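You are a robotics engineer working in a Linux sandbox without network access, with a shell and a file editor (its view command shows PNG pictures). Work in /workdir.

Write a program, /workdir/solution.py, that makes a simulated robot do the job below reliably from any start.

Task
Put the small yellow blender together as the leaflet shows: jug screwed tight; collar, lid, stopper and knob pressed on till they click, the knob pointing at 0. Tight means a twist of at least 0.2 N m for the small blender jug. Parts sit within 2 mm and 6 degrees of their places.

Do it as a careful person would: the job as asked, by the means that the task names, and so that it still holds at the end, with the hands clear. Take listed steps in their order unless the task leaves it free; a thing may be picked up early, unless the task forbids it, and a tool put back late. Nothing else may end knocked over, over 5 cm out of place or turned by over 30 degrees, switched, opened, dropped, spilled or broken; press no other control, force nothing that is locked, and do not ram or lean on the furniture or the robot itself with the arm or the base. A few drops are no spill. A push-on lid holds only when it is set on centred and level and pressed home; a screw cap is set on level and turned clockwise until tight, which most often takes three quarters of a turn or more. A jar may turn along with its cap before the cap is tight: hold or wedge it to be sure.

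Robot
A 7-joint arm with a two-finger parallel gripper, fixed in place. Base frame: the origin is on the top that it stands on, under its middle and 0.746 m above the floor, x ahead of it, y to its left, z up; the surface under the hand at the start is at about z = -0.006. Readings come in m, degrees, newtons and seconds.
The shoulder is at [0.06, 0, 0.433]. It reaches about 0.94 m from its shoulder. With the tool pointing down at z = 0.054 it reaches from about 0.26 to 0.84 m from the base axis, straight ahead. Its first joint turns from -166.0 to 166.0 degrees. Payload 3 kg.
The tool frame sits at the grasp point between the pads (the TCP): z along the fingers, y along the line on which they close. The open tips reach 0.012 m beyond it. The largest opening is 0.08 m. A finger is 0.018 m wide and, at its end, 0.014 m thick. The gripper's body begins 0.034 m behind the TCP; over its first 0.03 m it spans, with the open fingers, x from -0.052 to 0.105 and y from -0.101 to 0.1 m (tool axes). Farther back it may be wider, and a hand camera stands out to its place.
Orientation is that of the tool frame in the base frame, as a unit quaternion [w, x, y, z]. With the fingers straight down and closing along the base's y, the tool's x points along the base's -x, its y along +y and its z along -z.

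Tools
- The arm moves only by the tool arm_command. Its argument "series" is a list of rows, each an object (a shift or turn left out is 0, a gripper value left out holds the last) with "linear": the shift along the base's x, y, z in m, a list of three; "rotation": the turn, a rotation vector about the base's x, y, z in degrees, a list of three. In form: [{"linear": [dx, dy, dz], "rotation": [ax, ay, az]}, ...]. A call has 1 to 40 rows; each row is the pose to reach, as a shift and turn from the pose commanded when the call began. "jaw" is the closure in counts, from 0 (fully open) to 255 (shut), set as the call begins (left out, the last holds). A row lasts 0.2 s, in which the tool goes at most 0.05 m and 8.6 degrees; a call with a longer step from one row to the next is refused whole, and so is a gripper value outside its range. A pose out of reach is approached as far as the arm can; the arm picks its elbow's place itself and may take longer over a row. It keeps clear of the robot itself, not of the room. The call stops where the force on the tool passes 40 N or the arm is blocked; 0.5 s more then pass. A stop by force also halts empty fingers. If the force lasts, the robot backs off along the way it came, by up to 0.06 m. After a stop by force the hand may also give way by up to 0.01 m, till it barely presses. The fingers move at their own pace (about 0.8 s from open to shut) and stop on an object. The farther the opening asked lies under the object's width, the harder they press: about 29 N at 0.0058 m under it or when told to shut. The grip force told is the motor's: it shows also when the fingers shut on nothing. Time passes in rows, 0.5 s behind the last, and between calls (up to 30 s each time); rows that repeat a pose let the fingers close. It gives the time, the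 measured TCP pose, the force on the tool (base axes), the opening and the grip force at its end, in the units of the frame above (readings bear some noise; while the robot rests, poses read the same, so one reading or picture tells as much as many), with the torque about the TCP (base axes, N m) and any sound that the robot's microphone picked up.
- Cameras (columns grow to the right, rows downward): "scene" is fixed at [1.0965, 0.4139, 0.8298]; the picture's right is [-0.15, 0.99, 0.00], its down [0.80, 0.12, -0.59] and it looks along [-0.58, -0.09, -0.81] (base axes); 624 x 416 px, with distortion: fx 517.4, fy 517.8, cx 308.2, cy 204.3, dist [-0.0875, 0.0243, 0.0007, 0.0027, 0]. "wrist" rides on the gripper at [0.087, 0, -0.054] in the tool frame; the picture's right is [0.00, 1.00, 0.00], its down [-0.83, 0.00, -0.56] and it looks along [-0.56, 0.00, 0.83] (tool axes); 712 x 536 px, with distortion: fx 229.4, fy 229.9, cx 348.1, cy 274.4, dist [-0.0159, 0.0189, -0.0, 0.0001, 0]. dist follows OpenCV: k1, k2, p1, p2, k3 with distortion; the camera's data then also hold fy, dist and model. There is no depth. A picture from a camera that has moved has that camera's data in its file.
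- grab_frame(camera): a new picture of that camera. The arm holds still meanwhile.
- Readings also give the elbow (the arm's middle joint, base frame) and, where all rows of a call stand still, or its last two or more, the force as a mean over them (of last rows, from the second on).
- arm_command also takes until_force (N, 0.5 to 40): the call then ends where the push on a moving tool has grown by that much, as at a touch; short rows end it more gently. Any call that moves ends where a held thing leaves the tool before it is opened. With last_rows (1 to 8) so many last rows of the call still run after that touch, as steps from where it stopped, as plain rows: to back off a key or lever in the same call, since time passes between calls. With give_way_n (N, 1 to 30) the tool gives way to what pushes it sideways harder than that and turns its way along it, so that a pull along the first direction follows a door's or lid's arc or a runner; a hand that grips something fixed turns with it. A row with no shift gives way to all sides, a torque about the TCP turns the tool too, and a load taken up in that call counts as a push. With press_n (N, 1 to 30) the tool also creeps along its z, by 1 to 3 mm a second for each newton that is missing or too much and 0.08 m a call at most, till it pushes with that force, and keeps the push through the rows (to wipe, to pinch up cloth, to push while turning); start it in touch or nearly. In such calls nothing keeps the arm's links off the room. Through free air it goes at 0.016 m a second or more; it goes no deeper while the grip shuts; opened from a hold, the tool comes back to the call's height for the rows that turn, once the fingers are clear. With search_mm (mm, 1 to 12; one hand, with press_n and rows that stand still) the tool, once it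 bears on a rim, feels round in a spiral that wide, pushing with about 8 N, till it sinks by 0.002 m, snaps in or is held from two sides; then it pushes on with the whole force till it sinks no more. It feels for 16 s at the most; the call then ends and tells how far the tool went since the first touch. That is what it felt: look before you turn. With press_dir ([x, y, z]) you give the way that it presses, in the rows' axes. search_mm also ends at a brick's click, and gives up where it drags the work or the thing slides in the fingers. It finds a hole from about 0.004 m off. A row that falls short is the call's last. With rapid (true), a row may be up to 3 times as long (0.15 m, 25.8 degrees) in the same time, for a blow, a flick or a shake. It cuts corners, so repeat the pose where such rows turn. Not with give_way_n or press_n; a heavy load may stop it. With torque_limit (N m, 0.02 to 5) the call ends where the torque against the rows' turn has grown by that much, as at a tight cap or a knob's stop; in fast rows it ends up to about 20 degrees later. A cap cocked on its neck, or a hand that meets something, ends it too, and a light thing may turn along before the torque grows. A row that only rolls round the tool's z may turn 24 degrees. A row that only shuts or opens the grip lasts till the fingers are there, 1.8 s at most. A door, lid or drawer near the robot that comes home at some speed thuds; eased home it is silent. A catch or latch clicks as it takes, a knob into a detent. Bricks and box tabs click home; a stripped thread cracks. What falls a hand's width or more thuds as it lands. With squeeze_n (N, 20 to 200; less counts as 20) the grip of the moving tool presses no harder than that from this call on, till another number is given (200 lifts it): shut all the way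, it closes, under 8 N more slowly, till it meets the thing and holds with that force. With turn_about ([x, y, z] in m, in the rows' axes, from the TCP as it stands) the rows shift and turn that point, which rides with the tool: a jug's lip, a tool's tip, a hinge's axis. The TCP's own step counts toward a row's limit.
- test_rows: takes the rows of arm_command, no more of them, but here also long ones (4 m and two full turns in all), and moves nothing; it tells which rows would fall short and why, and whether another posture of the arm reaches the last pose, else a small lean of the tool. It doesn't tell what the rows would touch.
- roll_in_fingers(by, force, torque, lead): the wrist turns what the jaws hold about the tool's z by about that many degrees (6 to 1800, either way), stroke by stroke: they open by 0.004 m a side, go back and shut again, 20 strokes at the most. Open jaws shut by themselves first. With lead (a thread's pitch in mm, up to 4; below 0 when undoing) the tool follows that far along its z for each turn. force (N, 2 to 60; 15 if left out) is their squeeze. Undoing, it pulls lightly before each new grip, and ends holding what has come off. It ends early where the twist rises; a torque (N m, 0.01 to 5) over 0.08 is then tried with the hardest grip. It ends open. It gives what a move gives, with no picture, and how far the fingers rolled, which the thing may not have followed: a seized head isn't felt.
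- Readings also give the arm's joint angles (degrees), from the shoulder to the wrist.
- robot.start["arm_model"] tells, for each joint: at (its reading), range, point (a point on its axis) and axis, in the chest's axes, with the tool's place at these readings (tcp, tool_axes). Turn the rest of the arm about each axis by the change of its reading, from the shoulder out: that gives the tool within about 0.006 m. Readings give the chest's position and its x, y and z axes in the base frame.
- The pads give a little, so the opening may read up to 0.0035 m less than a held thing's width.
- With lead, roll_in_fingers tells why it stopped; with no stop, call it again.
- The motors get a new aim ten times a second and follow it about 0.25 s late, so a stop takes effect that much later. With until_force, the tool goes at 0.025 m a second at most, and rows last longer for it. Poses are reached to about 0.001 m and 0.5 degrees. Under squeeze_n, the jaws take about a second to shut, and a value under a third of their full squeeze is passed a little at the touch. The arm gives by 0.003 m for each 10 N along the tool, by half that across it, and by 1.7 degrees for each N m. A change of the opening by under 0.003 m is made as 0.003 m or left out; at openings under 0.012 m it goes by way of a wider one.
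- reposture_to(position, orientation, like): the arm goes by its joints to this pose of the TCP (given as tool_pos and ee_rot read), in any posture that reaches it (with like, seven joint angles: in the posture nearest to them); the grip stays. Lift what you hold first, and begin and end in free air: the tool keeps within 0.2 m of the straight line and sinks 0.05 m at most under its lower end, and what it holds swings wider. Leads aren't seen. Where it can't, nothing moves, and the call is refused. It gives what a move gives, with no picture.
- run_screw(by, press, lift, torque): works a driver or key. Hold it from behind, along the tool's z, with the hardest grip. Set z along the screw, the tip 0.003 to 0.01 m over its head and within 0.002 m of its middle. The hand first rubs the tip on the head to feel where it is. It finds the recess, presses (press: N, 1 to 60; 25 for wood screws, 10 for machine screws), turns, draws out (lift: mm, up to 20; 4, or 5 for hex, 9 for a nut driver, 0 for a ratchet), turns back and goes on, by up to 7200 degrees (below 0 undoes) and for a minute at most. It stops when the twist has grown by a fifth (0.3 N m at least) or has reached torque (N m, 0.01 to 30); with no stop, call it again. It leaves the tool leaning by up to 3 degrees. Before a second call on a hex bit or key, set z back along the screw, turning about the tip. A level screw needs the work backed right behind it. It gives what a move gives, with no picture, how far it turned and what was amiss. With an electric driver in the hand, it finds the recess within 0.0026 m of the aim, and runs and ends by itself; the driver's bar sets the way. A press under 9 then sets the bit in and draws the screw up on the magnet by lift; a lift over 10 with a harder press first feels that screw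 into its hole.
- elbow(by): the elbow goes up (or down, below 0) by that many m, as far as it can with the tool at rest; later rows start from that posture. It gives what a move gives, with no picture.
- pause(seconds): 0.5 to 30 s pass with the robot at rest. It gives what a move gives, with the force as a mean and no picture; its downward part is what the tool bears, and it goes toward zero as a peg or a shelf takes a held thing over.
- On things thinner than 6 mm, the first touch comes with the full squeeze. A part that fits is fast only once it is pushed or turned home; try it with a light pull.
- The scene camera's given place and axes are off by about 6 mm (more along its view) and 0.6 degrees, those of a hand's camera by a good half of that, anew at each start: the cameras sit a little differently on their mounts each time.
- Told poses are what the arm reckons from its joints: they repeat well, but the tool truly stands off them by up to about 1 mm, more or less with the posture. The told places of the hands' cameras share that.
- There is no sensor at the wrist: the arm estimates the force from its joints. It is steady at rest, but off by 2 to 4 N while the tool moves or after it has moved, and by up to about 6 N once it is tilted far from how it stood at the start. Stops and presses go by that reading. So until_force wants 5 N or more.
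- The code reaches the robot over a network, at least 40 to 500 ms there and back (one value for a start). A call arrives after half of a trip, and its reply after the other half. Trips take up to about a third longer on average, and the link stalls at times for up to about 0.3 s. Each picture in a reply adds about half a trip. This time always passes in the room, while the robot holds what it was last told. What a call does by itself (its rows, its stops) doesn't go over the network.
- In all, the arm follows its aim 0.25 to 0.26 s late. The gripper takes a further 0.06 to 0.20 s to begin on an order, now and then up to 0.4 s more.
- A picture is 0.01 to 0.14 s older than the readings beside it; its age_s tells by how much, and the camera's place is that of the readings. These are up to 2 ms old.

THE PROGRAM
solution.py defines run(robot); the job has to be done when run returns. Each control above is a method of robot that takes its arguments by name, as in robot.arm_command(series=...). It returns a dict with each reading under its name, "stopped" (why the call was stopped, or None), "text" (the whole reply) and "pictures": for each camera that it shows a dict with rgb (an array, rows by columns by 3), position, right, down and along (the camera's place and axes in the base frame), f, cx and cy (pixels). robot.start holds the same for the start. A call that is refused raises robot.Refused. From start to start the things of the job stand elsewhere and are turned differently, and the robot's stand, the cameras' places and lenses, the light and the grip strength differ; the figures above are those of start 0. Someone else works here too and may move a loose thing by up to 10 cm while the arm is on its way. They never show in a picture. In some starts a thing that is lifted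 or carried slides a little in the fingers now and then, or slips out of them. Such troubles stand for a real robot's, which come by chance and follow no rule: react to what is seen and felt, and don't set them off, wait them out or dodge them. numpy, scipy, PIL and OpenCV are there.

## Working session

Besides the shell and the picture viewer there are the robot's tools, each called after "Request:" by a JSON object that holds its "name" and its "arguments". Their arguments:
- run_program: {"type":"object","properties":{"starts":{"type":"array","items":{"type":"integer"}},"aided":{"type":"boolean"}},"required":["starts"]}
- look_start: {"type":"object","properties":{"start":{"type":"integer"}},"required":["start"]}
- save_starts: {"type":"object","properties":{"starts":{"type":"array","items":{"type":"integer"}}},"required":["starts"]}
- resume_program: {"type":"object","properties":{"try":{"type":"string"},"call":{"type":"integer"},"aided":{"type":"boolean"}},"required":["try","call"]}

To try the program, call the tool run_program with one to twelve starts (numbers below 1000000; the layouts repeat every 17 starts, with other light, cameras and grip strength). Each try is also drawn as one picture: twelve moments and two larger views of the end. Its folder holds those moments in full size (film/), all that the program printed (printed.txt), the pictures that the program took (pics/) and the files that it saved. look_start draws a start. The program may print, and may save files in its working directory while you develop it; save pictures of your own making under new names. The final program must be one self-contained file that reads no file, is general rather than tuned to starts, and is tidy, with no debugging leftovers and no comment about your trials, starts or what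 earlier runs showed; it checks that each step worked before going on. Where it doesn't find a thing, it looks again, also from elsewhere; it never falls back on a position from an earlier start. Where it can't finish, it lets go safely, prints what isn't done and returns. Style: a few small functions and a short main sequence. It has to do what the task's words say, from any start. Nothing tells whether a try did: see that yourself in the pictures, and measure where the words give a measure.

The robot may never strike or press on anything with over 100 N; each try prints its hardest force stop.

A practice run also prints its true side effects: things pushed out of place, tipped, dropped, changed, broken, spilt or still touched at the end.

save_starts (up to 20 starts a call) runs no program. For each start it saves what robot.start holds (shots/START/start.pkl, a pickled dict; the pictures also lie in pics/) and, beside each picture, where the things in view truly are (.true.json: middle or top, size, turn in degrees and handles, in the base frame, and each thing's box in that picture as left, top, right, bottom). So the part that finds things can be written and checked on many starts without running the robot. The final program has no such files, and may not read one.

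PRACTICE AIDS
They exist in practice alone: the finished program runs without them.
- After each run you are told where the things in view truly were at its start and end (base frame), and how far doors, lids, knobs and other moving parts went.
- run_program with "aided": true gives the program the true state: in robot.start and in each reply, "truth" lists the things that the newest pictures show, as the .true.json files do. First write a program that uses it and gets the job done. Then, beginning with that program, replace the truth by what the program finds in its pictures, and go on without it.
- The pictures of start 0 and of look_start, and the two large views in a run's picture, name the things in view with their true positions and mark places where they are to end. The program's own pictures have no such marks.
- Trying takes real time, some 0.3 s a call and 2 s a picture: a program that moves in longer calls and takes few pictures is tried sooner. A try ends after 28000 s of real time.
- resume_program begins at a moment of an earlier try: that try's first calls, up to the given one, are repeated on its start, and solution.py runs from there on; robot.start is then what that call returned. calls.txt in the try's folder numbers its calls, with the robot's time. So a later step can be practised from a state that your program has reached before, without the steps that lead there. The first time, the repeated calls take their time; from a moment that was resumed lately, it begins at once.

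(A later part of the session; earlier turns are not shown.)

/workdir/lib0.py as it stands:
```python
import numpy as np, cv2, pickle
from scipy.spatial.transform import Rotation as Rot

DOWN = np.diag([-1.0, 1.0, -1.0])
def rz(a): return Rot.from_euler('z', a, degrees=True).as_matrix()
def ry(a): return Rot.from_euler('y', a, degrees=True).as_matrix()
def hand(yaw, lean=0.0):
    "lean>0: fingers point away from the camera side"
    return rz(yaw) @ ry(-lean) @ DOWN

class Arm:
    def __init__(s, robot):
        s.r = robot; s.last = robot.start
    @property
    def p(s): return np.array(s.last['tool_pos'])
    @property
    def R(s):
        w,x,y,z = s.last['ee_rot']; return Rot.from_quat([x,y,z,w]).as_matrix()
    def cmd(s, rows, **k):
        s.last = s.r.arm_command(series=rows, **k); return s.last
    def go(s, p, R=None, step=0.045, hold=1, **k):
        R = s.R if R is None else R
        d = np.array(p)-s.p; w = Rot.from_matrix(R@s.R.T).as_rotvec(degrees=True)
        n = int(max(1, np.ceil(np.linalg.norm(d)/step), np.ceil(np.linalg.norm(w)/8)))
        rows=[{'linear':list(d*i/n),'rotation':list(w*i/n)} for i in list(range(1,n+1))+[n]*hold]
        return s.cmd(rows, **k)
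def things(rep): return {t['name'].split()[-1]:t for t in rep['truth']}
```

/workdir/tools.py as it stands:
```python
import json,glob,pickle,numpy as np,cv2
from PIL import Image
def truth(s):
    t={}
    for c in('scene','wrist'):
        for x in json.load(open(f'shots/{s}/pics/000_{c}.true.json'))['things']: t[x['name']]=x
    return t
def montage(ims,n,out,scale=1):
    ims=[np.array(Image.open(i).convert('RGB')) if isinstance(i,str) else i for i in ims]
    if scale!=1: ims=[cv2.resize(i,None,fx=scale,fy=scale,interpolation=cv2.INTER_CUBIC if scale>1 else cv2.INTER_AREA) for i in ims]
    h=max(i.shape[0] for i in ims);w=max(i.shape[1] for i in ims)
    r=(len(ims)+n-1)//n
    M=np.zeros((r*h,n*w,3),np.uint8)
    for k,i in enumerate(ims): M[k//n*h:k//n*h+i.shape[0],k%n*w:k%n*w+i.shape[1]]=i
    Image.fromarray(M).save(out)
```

```bash
cd /workdir; ls runs/003_start0 runs/003_start0/pics; head -c 4500 runs/003_start0/printed.txt | tail -c 2600; head -5 runs/003_start0/calls.txt | cut -c1-300
```

```text
runs/003_start0:
calls.txt
film
film.png
pics
printed.txt
solution.py

runs/003_start0/pics:
000_scene.json
000_scene.png
000_wrist.json
000_wrist.png
005_wrist.json
005_wrist.png
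008_wrist.json
008_wrist.png
012_wrist.json
012_wrist.png
016_wrist.json
016_wrist.png
020_wrist.json
020_wrist.png
023_wrist.json
023_wrist.png
, 'time_s', 'tool_pos', 'ee_rot', 'ft_force', 'torque', 'opening', 'grip_force', 'joint angles', 'elbow', "joints allow a turn about the tool's z of", 'chest position', 'chest axes', 'truth', 'pictures']) dict_keys([])
time_s: 7.2
tool_pos: [0.3429, 0.3987, 0.2704]
ee_rot: [-0.049, 0.922, -0.365, -0.118]
ft_force: [1.1, -0.1, -0.1]
torque: [0.05, 0.13, 0.24]
opening: 0.0801
grip_force: 0.0
joint angles: [42.4, 5.0, 9.6, 139.5, 23.7, 36.3, -104.3]
elbow: [0.1311, 0.0839, 0.7411]
joints allow a turn about the tool's z of: [220.0, -100.0]
chest position: [-0.0002, -0.0001, 0.4332]
chest axes: [[1.0, 0.0, 0.0], [0.0, 1.0, 0.0], [0.0, 0.0, 1.0]]
time_s: 10.7
tool_pos: [0.3863, 0.3574, 0.1695]
ee_rot: [-0.049, 0.922, -0.363, -0.123]
ft_force: [1.7, -0.2, 0.7]
torque: [-0.02, 0.22, 0.02]
opening: 0.0801
grip_force: 0.1
joint angles: [39.5, 19.6, 6.6, 137.9, 30.7, 26.1, -119.4]
elbow: [0.1951, 0.1239, 0.7031]
joints allow a turn about the tool's z of: [250.0, -150.0]
chest position: [-0.0002, -0.0001, 0.4332]
chest axes: [[1.0, 0.0, 0.0], [0.0, 1.0, 0.0], [0.0, 0.0, 1.0]]
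time_s: 14.4
tool_pos: [0.4236, 0.4848, 0.27]
ee_rot: [-0.048, 0.922, -0.365, -0.121]
ft_force: [1.3, 0.5, -1.1]
torque: [-0.17, 0.22, 0.04]
opening: 0.0801
grip_force: 0.0
joint angles: [44.7, 21.7, 5.9, 115.0, 18.6, 44.1, -100.3]
elbow: [0.191, 0.1421, 0.6958]
joints allow a turn about the tool's z of: [230.0, -150.0]
chest position: [-0.0002, -0.0001, 0.4332]
chest axes: [[1.0, 0.0, 0.0], [0.0, 1.0, 0.0], [0.0, 0.0, 1.0]]
time_s: 18.0
tool_pos: [0.4679, 0.4451, 0.1696]
ee_rot: [-0.048, 0.922, -0.364, -0.122]
ft_force: [1.4, 0.0, -2.4]
torque: [0.04, 0.25, 0.12]
opening: 0.0801
grip_force: 0.1
joint angles: [40.5, 33.2, 4.9, 113.6, 21.5, 35.8, -110.0]
elbow: [0.2389, 0.162, 0.653]
joints allow a turn about the tool's z of: [250.0, -150.0]
chest position: [-0.0002, -0.0001, 0.4332]
chest axes: [[1.0, 0.0, 0.0], [0.0, 1.0, 0.0], [0.0, 0.0, 1.0]]
time_s: 21.8
tool_pos: [0.5059, 0.5733, 0.2692]
ee_rot: [-0.048, 0.922, -0.364, -0.12]
ft_force: [2.5, 1.1, -0.5]
torque: [-0.02, 0.24, 0.07]
opening: 0.0801
grip_force: 0.2
joint angles: [46.8, 41.4, 3.0, 82.3, 15.5, 56.7, -96.5]
elbow: [0.242, 0.2, 0.6162]
joints allow a turn about the tool's z of: [230.0, -140.0]
chest position: [-0.0002, -0.0001, 0.4332]
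chest axes: [[1.0, 0.0, 0.0], [0.0, 1.0, 0.0], [0.0, 0.0, 1.0]]
time_s: 25.3
tool_pos: [0.5499, 0.5331, 0.1698]
ee_rot: [-0.048, 0.922, -0.364, -0.12]
ft_force: [1.3, -0.4, -0.6]
torque: [0.25, 0.27, 0.02]
opening: 0.0801
grip_force: 0.0
joint angles: [42.6, 50.8, 2.8, 80.9, 16.7, 50.1, -103.6]
elbo1 1.3 s arm_command
2 6.0 s arm_command
3 7.2 s arm_command
4 7.5 s grab_frame
5 9.1 s arm_command
```

```bash
cd /workdir; cat >> tools.py <<'E'
def load(path):
    c=json.load(open(path[:-4]+'.json')); c={k:(np.array(v) if isinstance(v,list) else v) for k,v in c.items()}
    c['rgb']=np.array(Image.open(path).convert('RGB')); return c
def project(c,P):
    d=np.asarray(P,float)-c['position']; z=d@c['along']; x=d@c['right']/z; y=d@c['down']/z
    k1,k2,p1,p2,k3=c['dist']; r=x*x+y*y; g=1+r*(k1+r*(k2+r*k3))
    return np.stack([c['f']*(x*g+2*p1*x*y+p2*(r+2*x*x))+c['cx'],c['fy']*(y*g+p1*(r+2*y*y)+2*p2*x*y)+c['cy']],-1)
def plane(c,o,u,v,w,h,res):
    X,Y=np.meshgrid((np.arange(w)-w/2)*res,(np.arange(h)-h/2)*res)
    P=np.array(o)+X[...,None]*np.array(u)+Y[...,None]*np.array(v)
    m=project(c,P).astype(np.float32)
    return cv2.remap(c['rgb'],m[...,0],m[...,1],cv2.INTER_CUBIC)
E
python3 -c "
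from tools import *
montage(sorted(glob.glob('runs/003_start0/pics/0[0-9][0-9]_wrist.png'))[1:],3,'v/a.png')"
```

```text
(no output)
```

View /workdir/v/a.png

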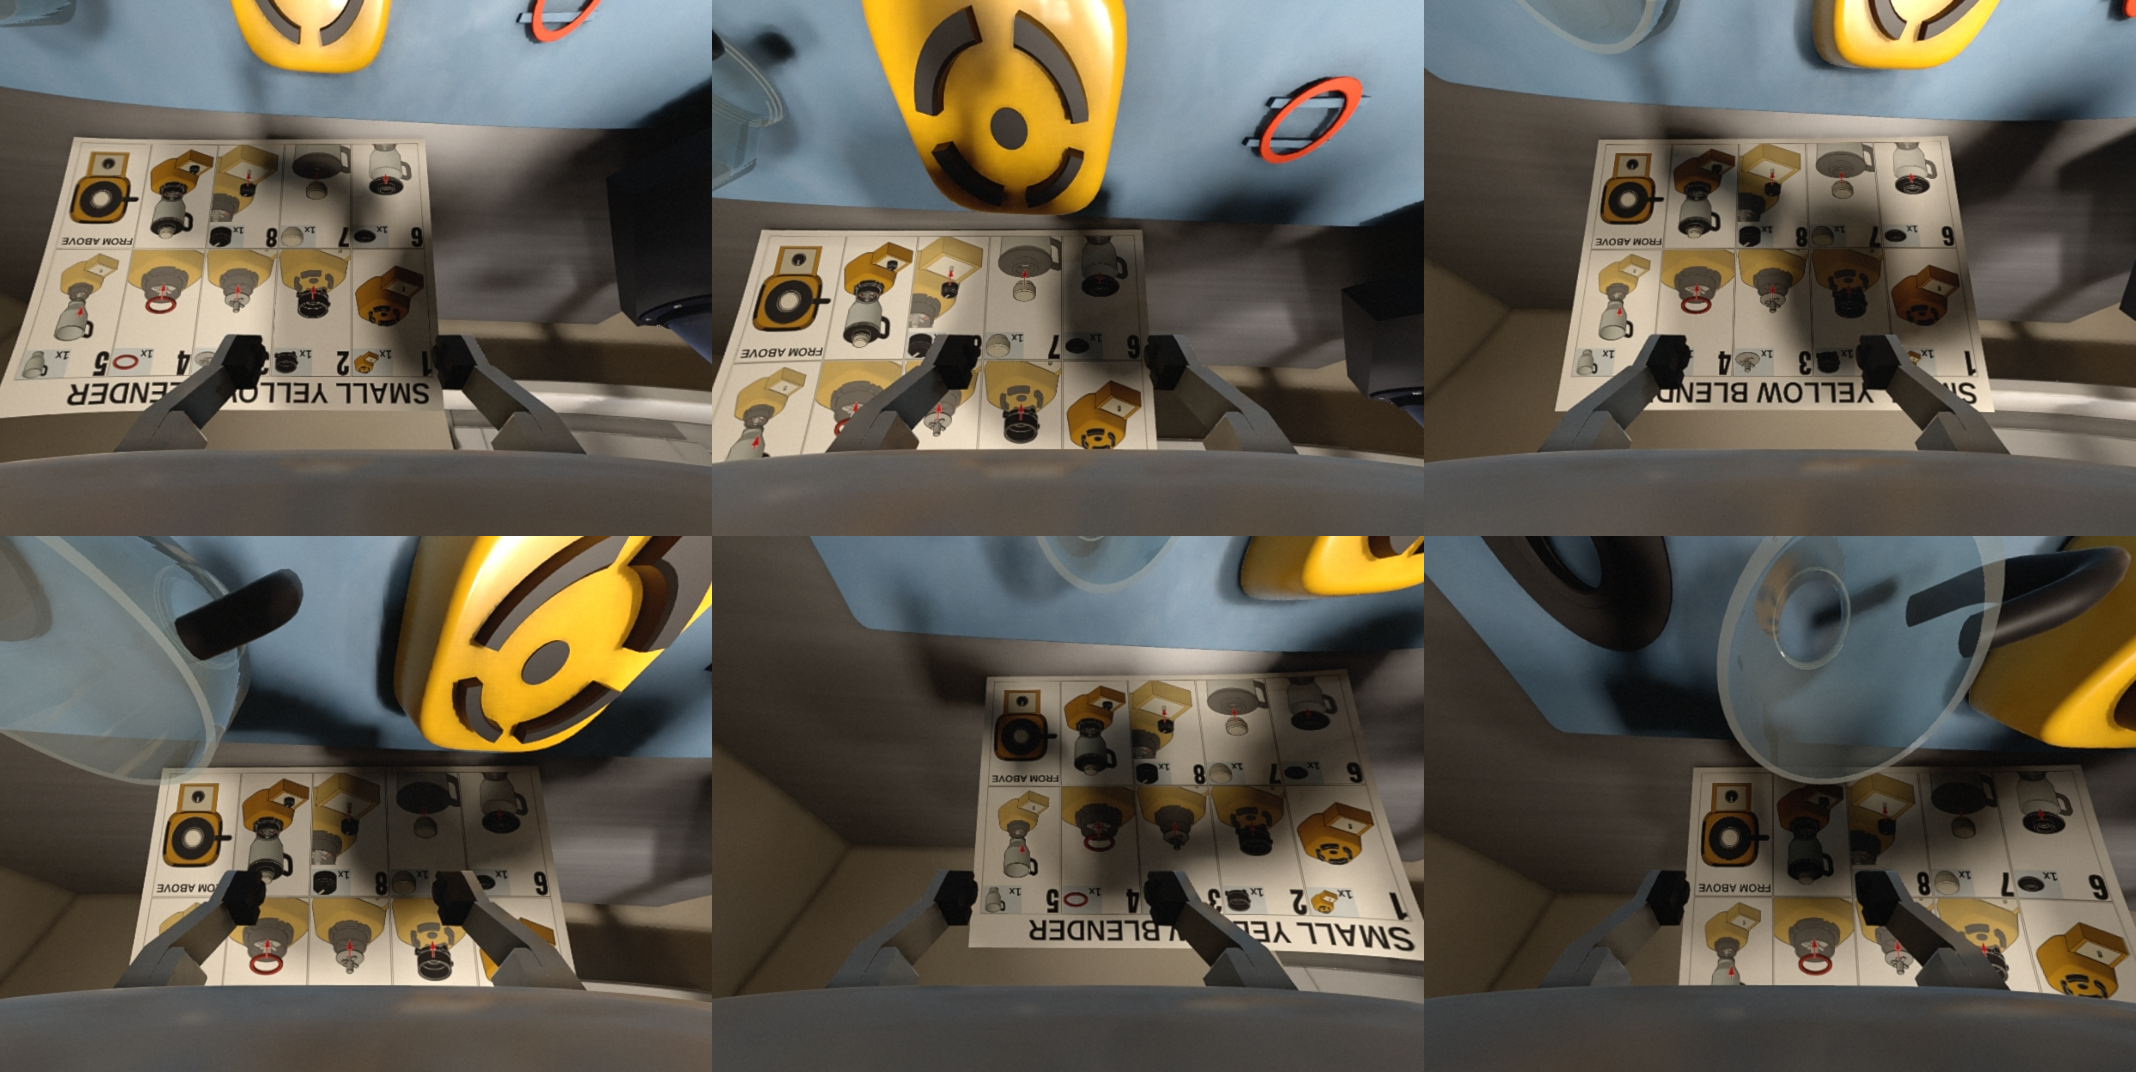

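```bash
cd /workdir; cat >> lib0.py <<'E'
CAM=np.array([0.087,0,-0.054]); LOOK=np.array([-0.56,0,0.83])
def view_pose(target,R,dist,ray=LOOK):
    return np.array(target)-R@(CAM+dist*np.array(ray))
E
cat lib0.py > solution.py; cat >> solution.py <<'E'
def run(robot):
    A=Arm(robot); T=things(robot.start); out={}
    L=T['leaflet']; c=np.array(L['centre']); yaw=L['yaw']
    A.go(A.p+[0,0,0.03])
    def snap(n):
        out.setdefault(n,[]).append(robot.grab_frame(camera='wrist')['pictures']['wrist']); print(n,A.p,A.last['stopped'])
    for dx in(-0.13,0,0.13):
      for dy,z in ((-0.035,0.215),(-0.085,0.135)):
        p=c+rz(yaw)@[dx,dy,0]; p[2]=z
        A.go([p[0],p[1],0.3],hand(yaw+90,25))
        A.go(p,hand(yaw+90,25),until_force=8)
        snap('leaflet')
        A.go([p[0],p[1],0.3],hand(yaw+90,25))
    by=T['base']['yaw']
    T['dial']={'centre':list(np.array(T['base']['centre'])+rz(by)@[0,-0.06,0])}
    T['top']={'centre':list(np.array(T['base']['centre'])+rz(by)@[0,0.029,0.035])}
    for n,views in dict(rotor=[(0,0,.03),(90,0,.03),(0,-30,0.05),(90,35,.03)],gasket=[(0,0,.03),(0,-30,0.05),(90,35,.03)],collar=[(0,0,.04),(90,0,.04),(0,-30,0.06),(90,35,.04)],
        top=[(0,0,.04),(90,0,.04),(0,-30,.07),(90,35,.04)],dial=[(0,0,.06),(90,0,.03),(90,-20,.05),(90,40,.02)],jug=[(0,0,.09),(90,0,.09),(0,-25,.14),(90,40,.1)],
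        knob=[(0,0,.03),(0,-15,.04),(90,35,.02)],stopper=[(0,10,.03),(0,40,.03)],lid=[(0,20,.05),(50,40,.05)]).items():
        c=np.array(T[n]['centre'])
        for y,l,d in views:
            R=hand(by+y,l); p=c-R[:,2]*d+(R[:,0]*0.0)
            A.go([*p[:2],0.22],R); A.go(p,R); snap(n); A.go([*p[:2],0.22],R)
    pickle.dump(out,open('views.pkl','wb'))
E
```

```text
(no output)
```

Request:
{"name": "run_program", "arguments": {"starts": [0], "aided": true}}

```text
start 0: the program ran to its end; ended at 280 s after 145 calls; force stops 1, the hardest at 118 N; side effects: none; picture: runs/004_start0/film.png
truly, at the start (base frame, m): yellow motor base middle [0.469, 0.314, 0.046], turned 44.0 degrees; steel rotor middle [0.346, 0.082, 0.023], turned 44.0 degrees; rubber gasket middle [0.298, 0.202, 0.013], turned 44.0 degrees; screw collar middle [0.418, 0.151, 0.019], turned 56.0 degrees; small blender jug middle [0.572, 0.452, 0.062], turned 64.0 degrees; small jug lid middle [0.691, 0.544, 0.017], turned 44.0 degrees; white stopper middle [0.715, 0.42, 0.016], turned 44.0 degrees; speed knob middle [0.643, 0.35, 0.013], turned 94.0 degrees; blue drying board middle [0.483, 0.299, 0.004], turned 44.0 degrees; small blender leaflet middle [0.351, 0.554, 0.127], turned 47.0 degrees
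truly, at the end (base frame, m): yellow motor base middle [0.469, 0.314, 0.046], turned 44.0 degrees; steel rotor middle [0.346, 0.082, 0.023], turned 44.0 degrees; rubber gasket middle [0.298, 0.202, 0.013], turned 44.0 degrees; screw collar middle [0.418, 0.151, 0.019], turned 56.0 degrees; small blender jug middle [0.5, 0.448, 0.035], turned 131.0 degrees; small jug lid middle [0.691, 0.544, 0.017], turned 44.0 degrees; white stopper middle [0.715, 0.42, 0.016], turned 44.0 degrees; speed knob middle [0.643, 0.35, 0.013], turned 94.0 degrees; small blender leaflet middle [0.351, 0.554, 0.127], turned 47.0 degrees; blue drying board middle [0.483, 0.299, 0.004], turned 44.0 degrees
leaflet [0.2885 0.4346 0.2149] None
leaflet [0.3244 0.4013 0.1349] None
leaflet [0.3763 0.5306 0.215 ] None
leaflet [0.4127 0.4958 0.1352] None
leaflet [0.4652 0.6257 0.2155] None
leaflet [0.5018 0.5904 0.135 ] None
rotor [0.3455 0.0824 0.0527] None
rotor [0.3456 0.0822 0.0532] None
rotor [0.3634 0.0995 0.0662] None
rotor [0.3569 0.0699 0.0476] None
gasket [0.2979 0.2015 0.0428] None
gasket [0.3153 0.2197 0.0562] None
gasket [0.3102 0.1899 0.037 ] None
collar [0.4181 0.1512 0.0591] None
collar [0.4178 0.151  0.0585] None
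collar [0.4402 0.1722 0.0707] None
collar [0.4342 0.1336 0.0517] None
top [0.4489 0.335  0.1208] None
top [0.4484 0.3353 0.1211] None
top [0.4742 0.3593 0.1412] None
top [0.4644 0.3184 0.1135] None
dial [0.5107 0.2711 0.1058] None
dial [0.5104 0.2714 0.0751] None
dial [0.4986 0.2822 0.093 ] None
dial [0.5196 0.2616 0.0606] None
jug [0.5722 0.4521 0.1522] None
jug [0.5722 0.4528 0.1519] None
jug [0.605  0.4839 0.2187] None
jug [0.6167 0.4063 0.1382] None
knob [0.6429 0.3499 0.043 ] None
knob [0.6503 0.3564 0.0857] stopped in row 5: the force on the tool passed its limit at 118 N (the readings are from after the stop); the commanded pose is now the measured one
knob [0.65   0.3427 0.0291] None
stopper [0.7115 0.4158 0.0454] None
stopper [0.7006 0.4065 0.039 ] None
lid [0.6789 0.531  0.0625] None
lid [0.6931 0.5125 0.0552] None
```

View /workdir/runs/004_start0/film.png

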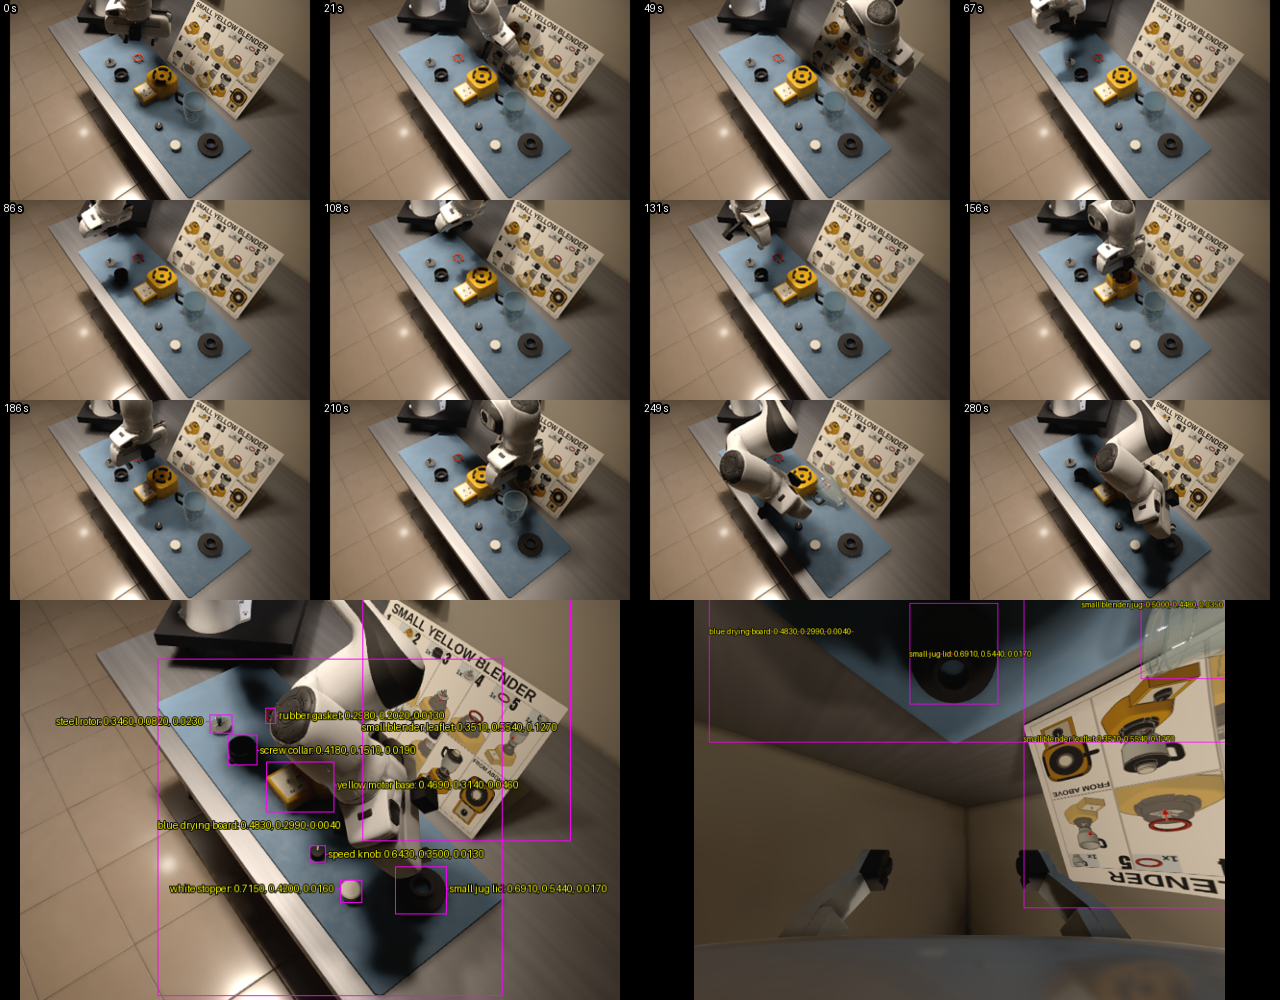

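```bash
cd /workdir; ls runs/004_start0 runs/004_start0/film; python3 -c "
from tools import *
V=pickle.load(open('runs/004_start0/views.pkl','rb'))
montage([V['leaflet'][i]['rgb'][:450][::-1,::-1] for i in (0,2,4,1,3,5)],3,'v/a.png')"
```

```text
runs/004_start0:
calls.txt
film
film.png
pics
printed.txt
solution.py
views.pkl

runs/004_start0/film:
00_0s.png
01_21s.png
02_49s.png
03_67s.png
04_86s.png
05_108s.png
06_131s.png
07_156s.png
08_186s.png
09_210s.png
10_249s.png
11_280s.png
```

View /workdir/v/a.png

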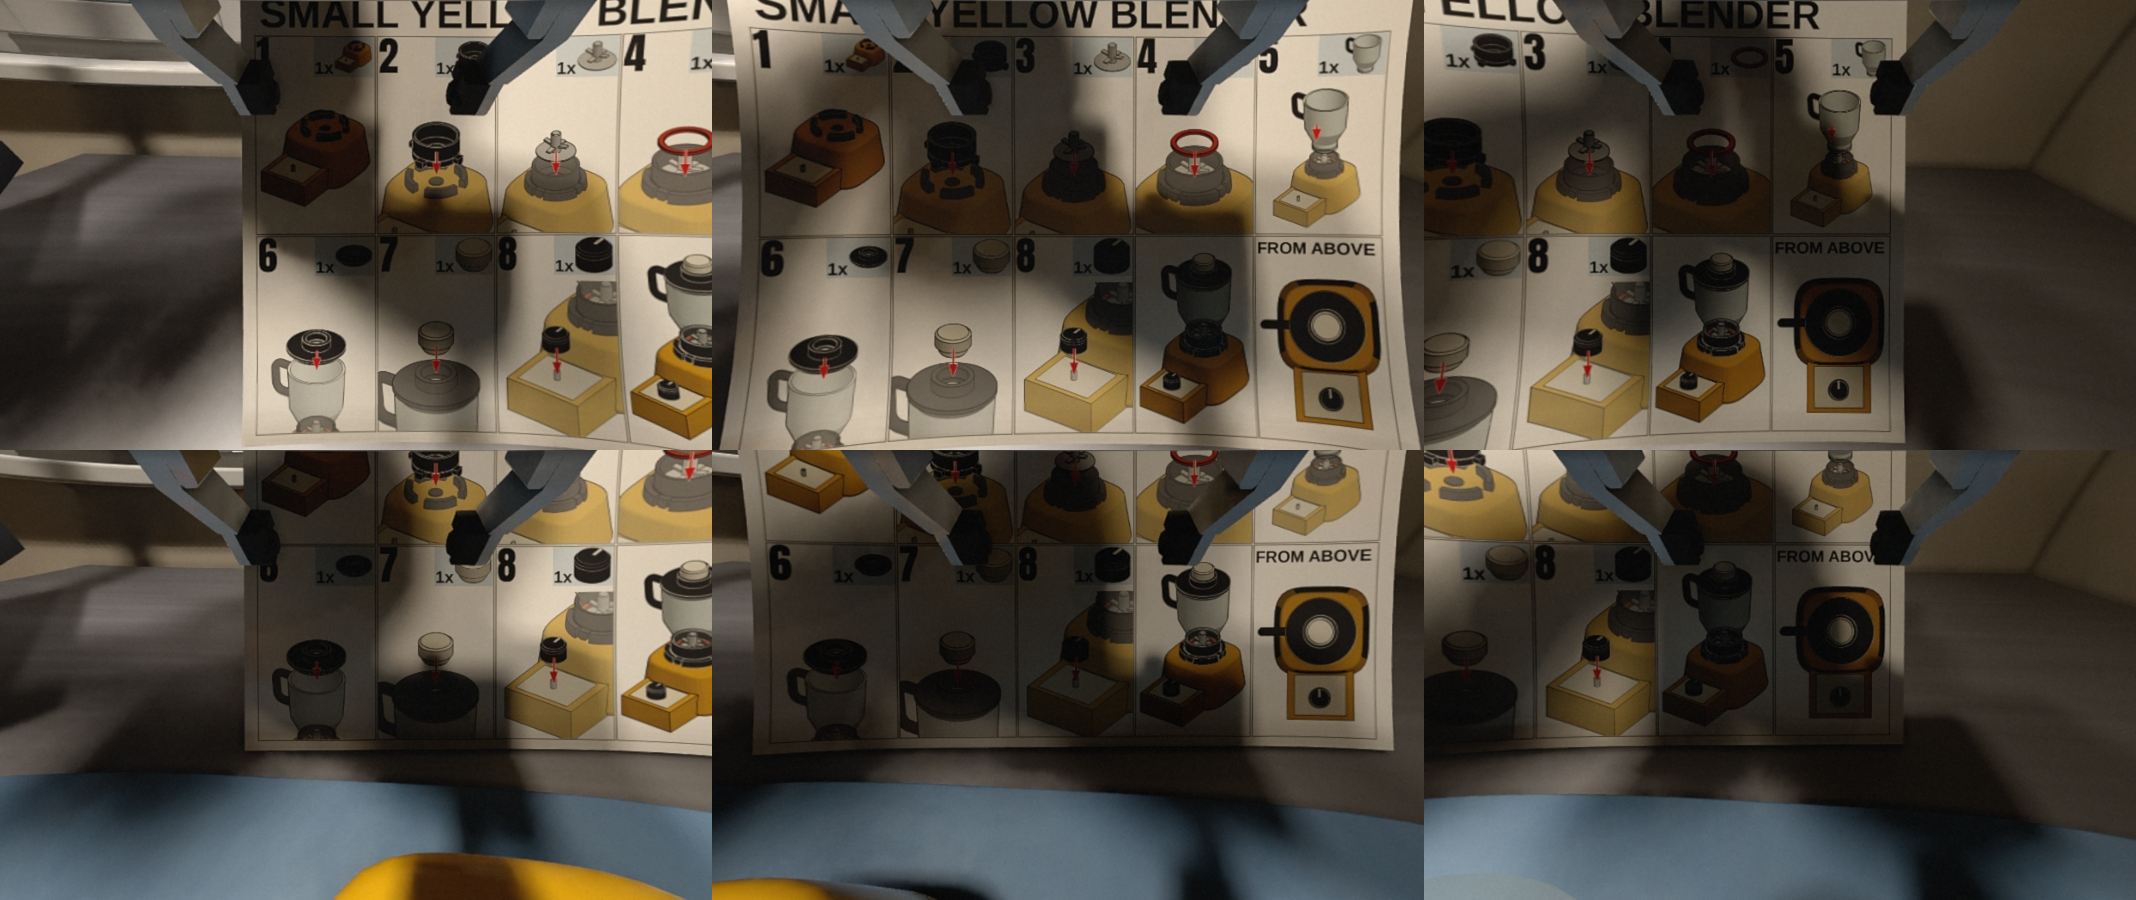

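```bash
cd /workdir; cat >> tools.py <<'E'
def look_at(c,t,size=0.06,n=400,gamma=1):
    "virtual camera aimed at t, upright"
    t=np.array(t,float); a=t-c['position']; a/=np.linalg.norm(a)
    u=np.cross(a,[0,0,1]); u/=np.linalg.norm(u); v=np.cross(a,u)
    im=plane(c,t,u,v,n,n,2*size/n)
    return (255*(im/255.)**gamma).astype(np.uint8)
def rz(a):
    a=np.radians(a); return np.array([[np.cos(a),-np.sin(a),0],[np.sin(a),np.cos(a),0],[0,0,1]])
E
python3 -c "
from tools import *
V=pickle.load(open('runs/004_start0/views.pkl','rb'))
T={n.split()[-1]:x for n,x in truth(0).items()}
ims=[]
for n,s in(('rotor',.035),('gasket',.04),('collar',.045)):
    for c in V[n]: ims.append(look_at(c,T[n]['centre'],s,gamma=0.6))
    if n=='gasket': ims.append(look_at(V['knob'][2],T['knob']['centre'],.025,gamma=.6))
montage(ims,4,'v/a.png')
ims=[]
b=np.array(T['base']['centre'])
T['dial']={'centre':b+rz(44)@[0,-0.06,0]};T['top']={'centre':b+rz(44)@[0,.029,.035]}
for n,s in(('top',.06),('dial',.04),('jug',.08),('stopper',.03),('lid',.055)):
    for c in V[n]: ims.append(look_at(c,T[n]['centre'],s,gamma=0.6))
montage(ims,4,'v/b.png')
"
```

```text
(no output)
```

View /workdir/v/a.png

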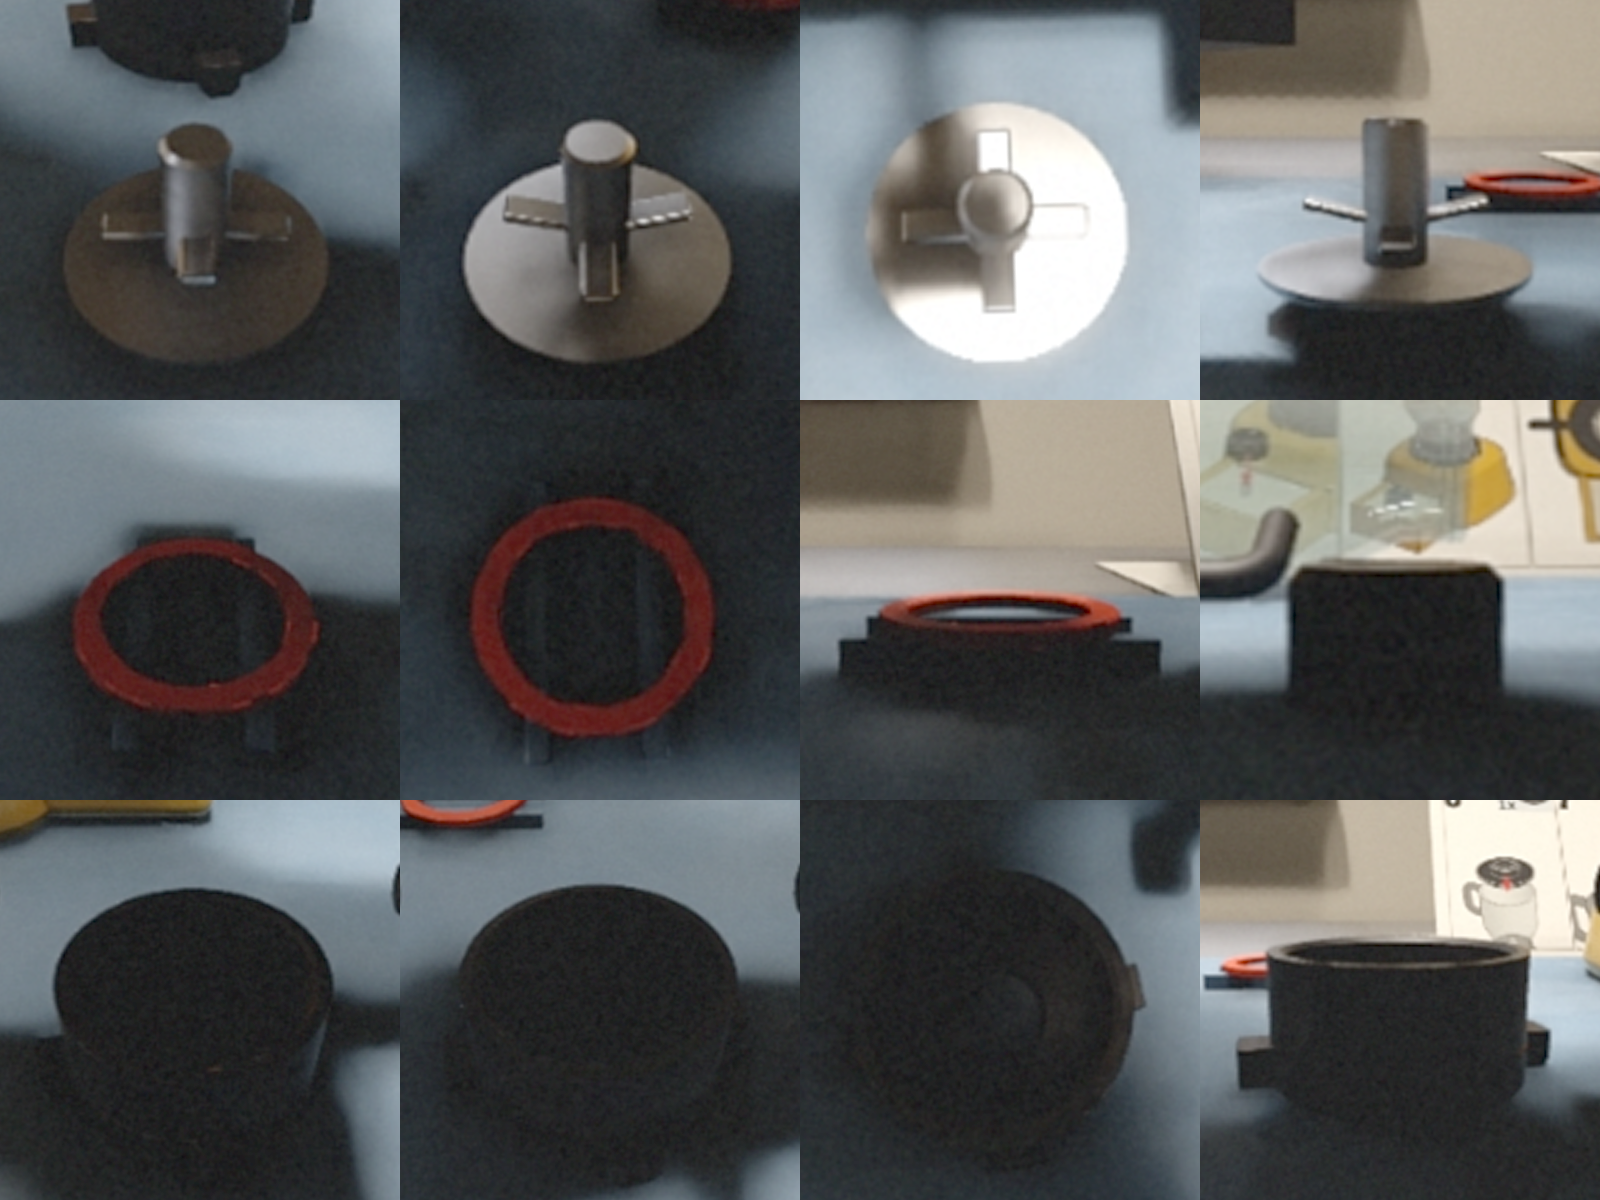

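View /workdir/v/b.png

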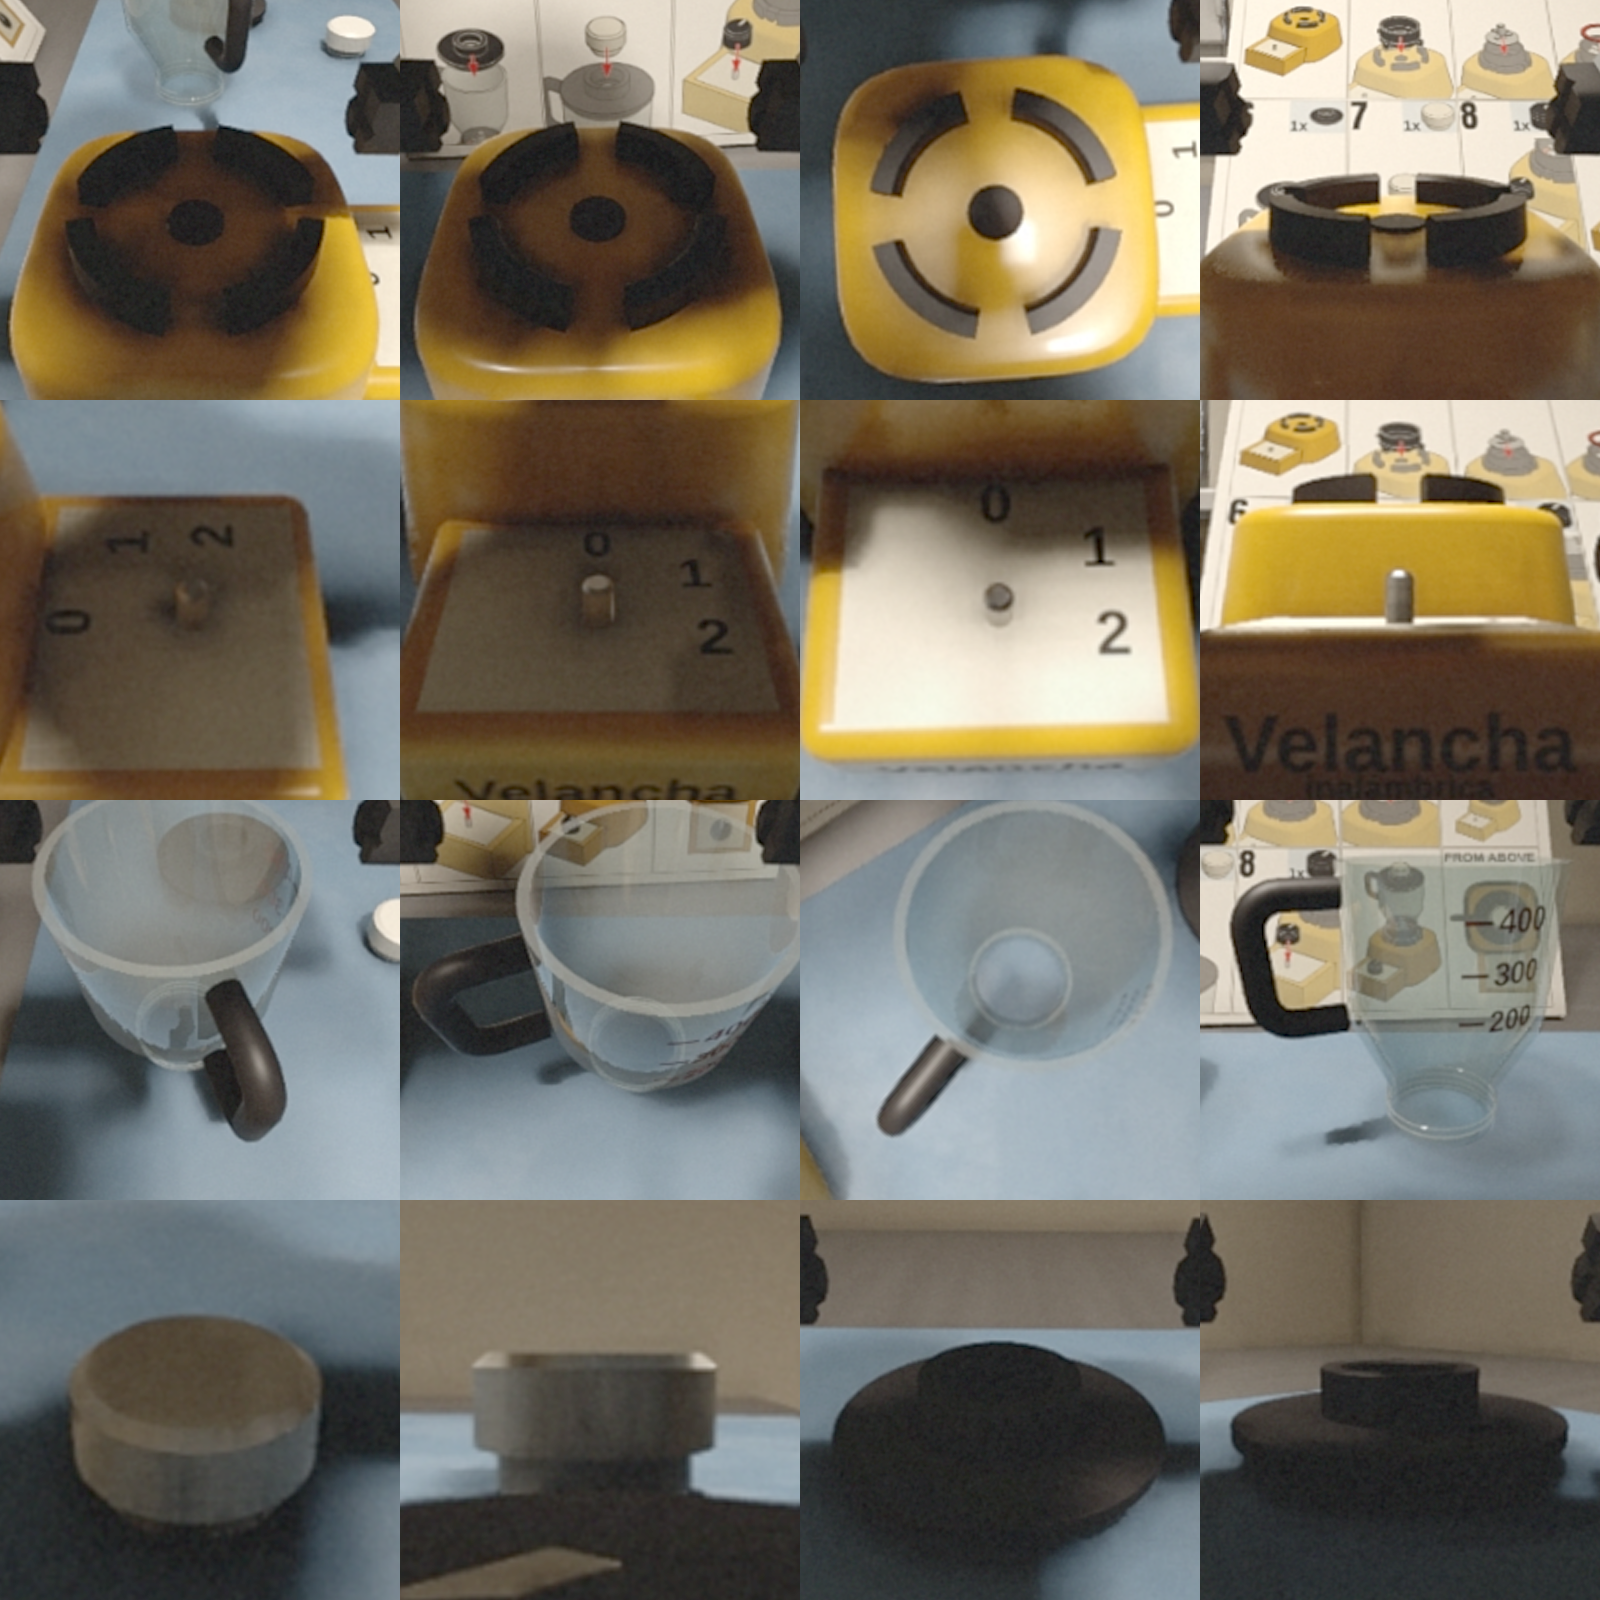

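```bash
cd /workdir; cat > fit0.py <<'E'
from tools import *
from scipy.optimize import least_squares
from scipy.spatial.transform import Rotation as Rot
from scipy.ndimage import gaussian_filter1d
np.set_printoptions(precision=4,suppress=True,linewidth=200)
def fix(c,e):
    A=np.array([c['right'],c['down'],c['along']]).T
    B=A@Rot.from_rotvec(e[3:6]).as_matrix()
    d=dict(c,position=c['position']+A@e[:3],right=B[:,0],down=B[:,1],along=B[:,2])
    if len(e)>6: d['f']=c['f']*(1+e[6]); d['fy']=c['fy']*(1+e[6])
    return d
def circ(r,lo,hi,a,sign=1,c=(0,0)):
    n=np.c_[np.cos(a),np.sin(a)]
    return np.c_[n*r+c,n*sign,np.full(len(a),lo),np.full(len(a),hi)]
def place(M,pose,cam):
    R=rz(pose[3])[:2,:2]; xy=M[:,:2]@R.T+pose[:2]; n=M[:,2:4]@R.T
    face=((cam['position'][:2]-xy)*n).sum(1)>0
    P=np.c_[xy,pose[2]+np.where(face,M[:,4],M[:,5])]
    return P,np.c_[n,0*n[:,0]]
def find(c,P,N,reach):
    u=project(c,P); t=project(c,P+1e-4*np.cross([0,0,1],N))-u; n=np.c_[t[:,1],-t[:,0]]; n/=np.linalg.norm(n,axis=1)[:,None]
    n*=np.sign(((project(c,P+1e-4*N)-u)*n).sum(1))[:,None]
    s=np.arange(-reach-2,reach+2.01,.25); g=(u[:,None]+s[None,:,None]*n[:,None]).astype(np.float32)
    pr=cv2.remap(c['rgb'].astype(np.float32),g[...,0],g[...,1],cv2.INTER_LINEAR)
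    d=gaussian_filter1d(pr,3,axis=1,order=1)*4
    d=np.linalg.norm(d,axis=2)[:,8:-8]; s=s[8:-8]
    k=d.argmax(1); w=d.max(1); ok=(k>0)&(k<len(s)-1)&(w>4)&(u[:,0]>5)&(u[:,0]<707)&(u[:,1]>5)&(u[:,1]<445)
    k=np.clip(k,1,len(s)-2); i=np.arange(len(k)); a,b,cc=d[i,k-1],d[i,k],d[i,k+1]
    off=s[k]+.25*.5*(a-cc)/np.minimum(a-2*b+cc,-1e-6)
    return u+n*np.where(ok,off,0)[:,None],n,ok*np.minimum(w/15,1)
def seg(p,q,n,lo,hi,k=5):
    t=np.linspace(0,1,k)[:,None]; return np.c_[np.array(p)*(1-t)+np.array(q)*t,np.tile([*n,lo,hi],(k,1))]
def ring(g):
    ro,ri,h,rd,hd,ga=g
    a=np.radians(np.concatenate([np.linspace(16,74,16)+90*k for k in range(4)]))
    M=[circ(ro,-h,0,a),circ(ri,-h,-0.002,a,-1),circ(rd,-h,-hd,np.radians(np.arange(0,360,15)))]
    for k in range(4):
        for s in(-1,1):
            b=np.radians(90*k+s*ga); e=np.array([np.cos(b),np.sin(b)]); M.append(seg(e*.033,e*.037,-s*np.array([-e[1],e[0]]),-h,0,3))
    return np.vstack(M)
if __name__=='__main__':
    V=pickle.load(open('runs/004_start0/views.pkl','rb'))
    C=V['top'][:3]+[load('runs/003_start0/pics/%03d_wrist.png'%i) for i in(8,16)]+[load('shots/0/pics/000_wrist.png'),V['dial'][0],V['jug'][2],V['jug'][0]]
    x=np.r_[0.4488,0.3349,0.087,43.7,np.zeros(7),.0385,.030,.011,.009,.010,11]
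    for reach in(14,10,6,4,3,2,2):
        obs=[]
        for c in C:
            cc=fix(c,x[4:11]); obs.append(find(cc,*place(ring(x[11:]),x[:4],cc),min(reach,max(2,reach*0.08/np.linalg.norm(cc['position']-x[:3])))))
        def res(x,cat=True):
            r=[]
            for c,(q,n,w) in zip(C,obs):
                cc=fix(c,x[4:11]); P,_=place(ring(x[11:]),x[:4],cc); r.append(((project(cc,P)-q)*n).sum(1)*w)
            return np.concatenate(r+[x[4:7]/.01,x[7:11]/.02]) if cat else r
        x=least_squares(res,x,loss='cauchy',f_scale=reach/6,x_scale='jac').x
        print(x,[round(float(np.median(abs(r[r!=0]))),2) for r in res(x,False)])
    np.save('cal0.npy',x)
    ims=[]
    for c in C:
        cc=fix(c,x[4:11]); im=cv2.resize(c['rgb'],None,fx=3,fy=3,interpolation=cv2.INTER_CUBIC)
        u=project(cc,place(ring(x[11:]),x[:4],cc)[0])*3+1
        for p in u: cv2.circle(im,tuple(int(round(v)) for v in np.clip(p,-9e3,9e3)),1,(0,255,0),-1)
        m=np.clip(np.median(u,0).astype(int),250,[712*3-250,536*3-250]); ims.append(im[m[1]-250:m[1]+250,m[0]-250:m[0]+250])
    montage(ims,3,'v/a.png',0.8)
E
python3 fit0.py
```

```text
[ 0.4479  0.3354  0.0872 44.161   0.0002  0.0017 -0.0026 -0.0072 -0.0038 -0.0028 -0.0119  0.0385  0.0301  0.0114  0.0087  0.0097 12.6961] [0.7, 0.81, 0.48, 0.83, 0.56, 0.33, 0.89, 0.23, nan]
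[ 0.4479  0.3353  0.0867 44.1262 -0.0001  0.0025 -0.0043 -0.0024 -0.0028 -0.0018  0.0019  0.0383  0.0301  0.0107  0.0089  0.0093 12.5387] [0.39, 0.22, 0.33, 0.33, 0.34, 0.21, 0.6, 0.4, nan]
[ 0.4478  0.3353  0.0868 44.1216 -0.0001  0.0026 -0.0044 -0.0018 -0.003  -0.0014  0.0033  0.0381  0.0301  0.0109  0.0089  0.0093 12.5825] [0.28, 0.2, 0.21, 0.22, 0.3, 0.18, 0.57, 0.32, nan]
[ 0.4478  0.3353  0.0869 44.13   -0.0001  0.0026 -0.0044 -0.0018 -0.0028 -0.0012  0.0029  0.038   0.0302  0.0109  0.0089  0.0095 12.6015] [0.27, 0.19, 0.17, 0.17, 0.23, 0.19, 0.56, 0.29, nan]
[ 0.4478  0.3353  0.0871 44.1453 -0.0002  0.0026 -0.0044 -0.002  -0.0024 -0.0011  0.0026  0.0379  0.0302  0.011   0.009   0.0096 12.6229] [0.23, 0.18, 0.14, 0.15, 0.2, 0.17, 0.55, 0.27, nan]
[ 0.4478  0.3353  0.0872 44.1592 -0.0003  0.0026 -0.0044 -0.0022 -0.0021 -0.001   0.0025  0.0379  0.0302  0.011   0.009   0.0096 12.634 ] [0.24, 0.17, 0.12, 0.15, 0.19, 0.16, 0.53, 0.27, nan]
[ 0.4478  0.3353  0.0872 44.1605 -0.0003  0.0026 -0.0044 -0.0022 -0.0021 -0.001   0.0025  0.0379  0.0302  0.011   0.009   0.0097 12.6382] [0.24, 0.17, 0.12, 0.15, 0.19, 0.16, 0.51, 0.27, nan]
numpy/_core/fromnumeric.py:3860: RuntimeWarning: Mean of empty slice.
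  return _methods._mean(a, axis=axis, dtype=dtype,
numpy/_core/_methods.py:144: RuntimeWarning: invalid value encountered in scalar divide
  ret = ret.dtype.type(ret / rcount)
```

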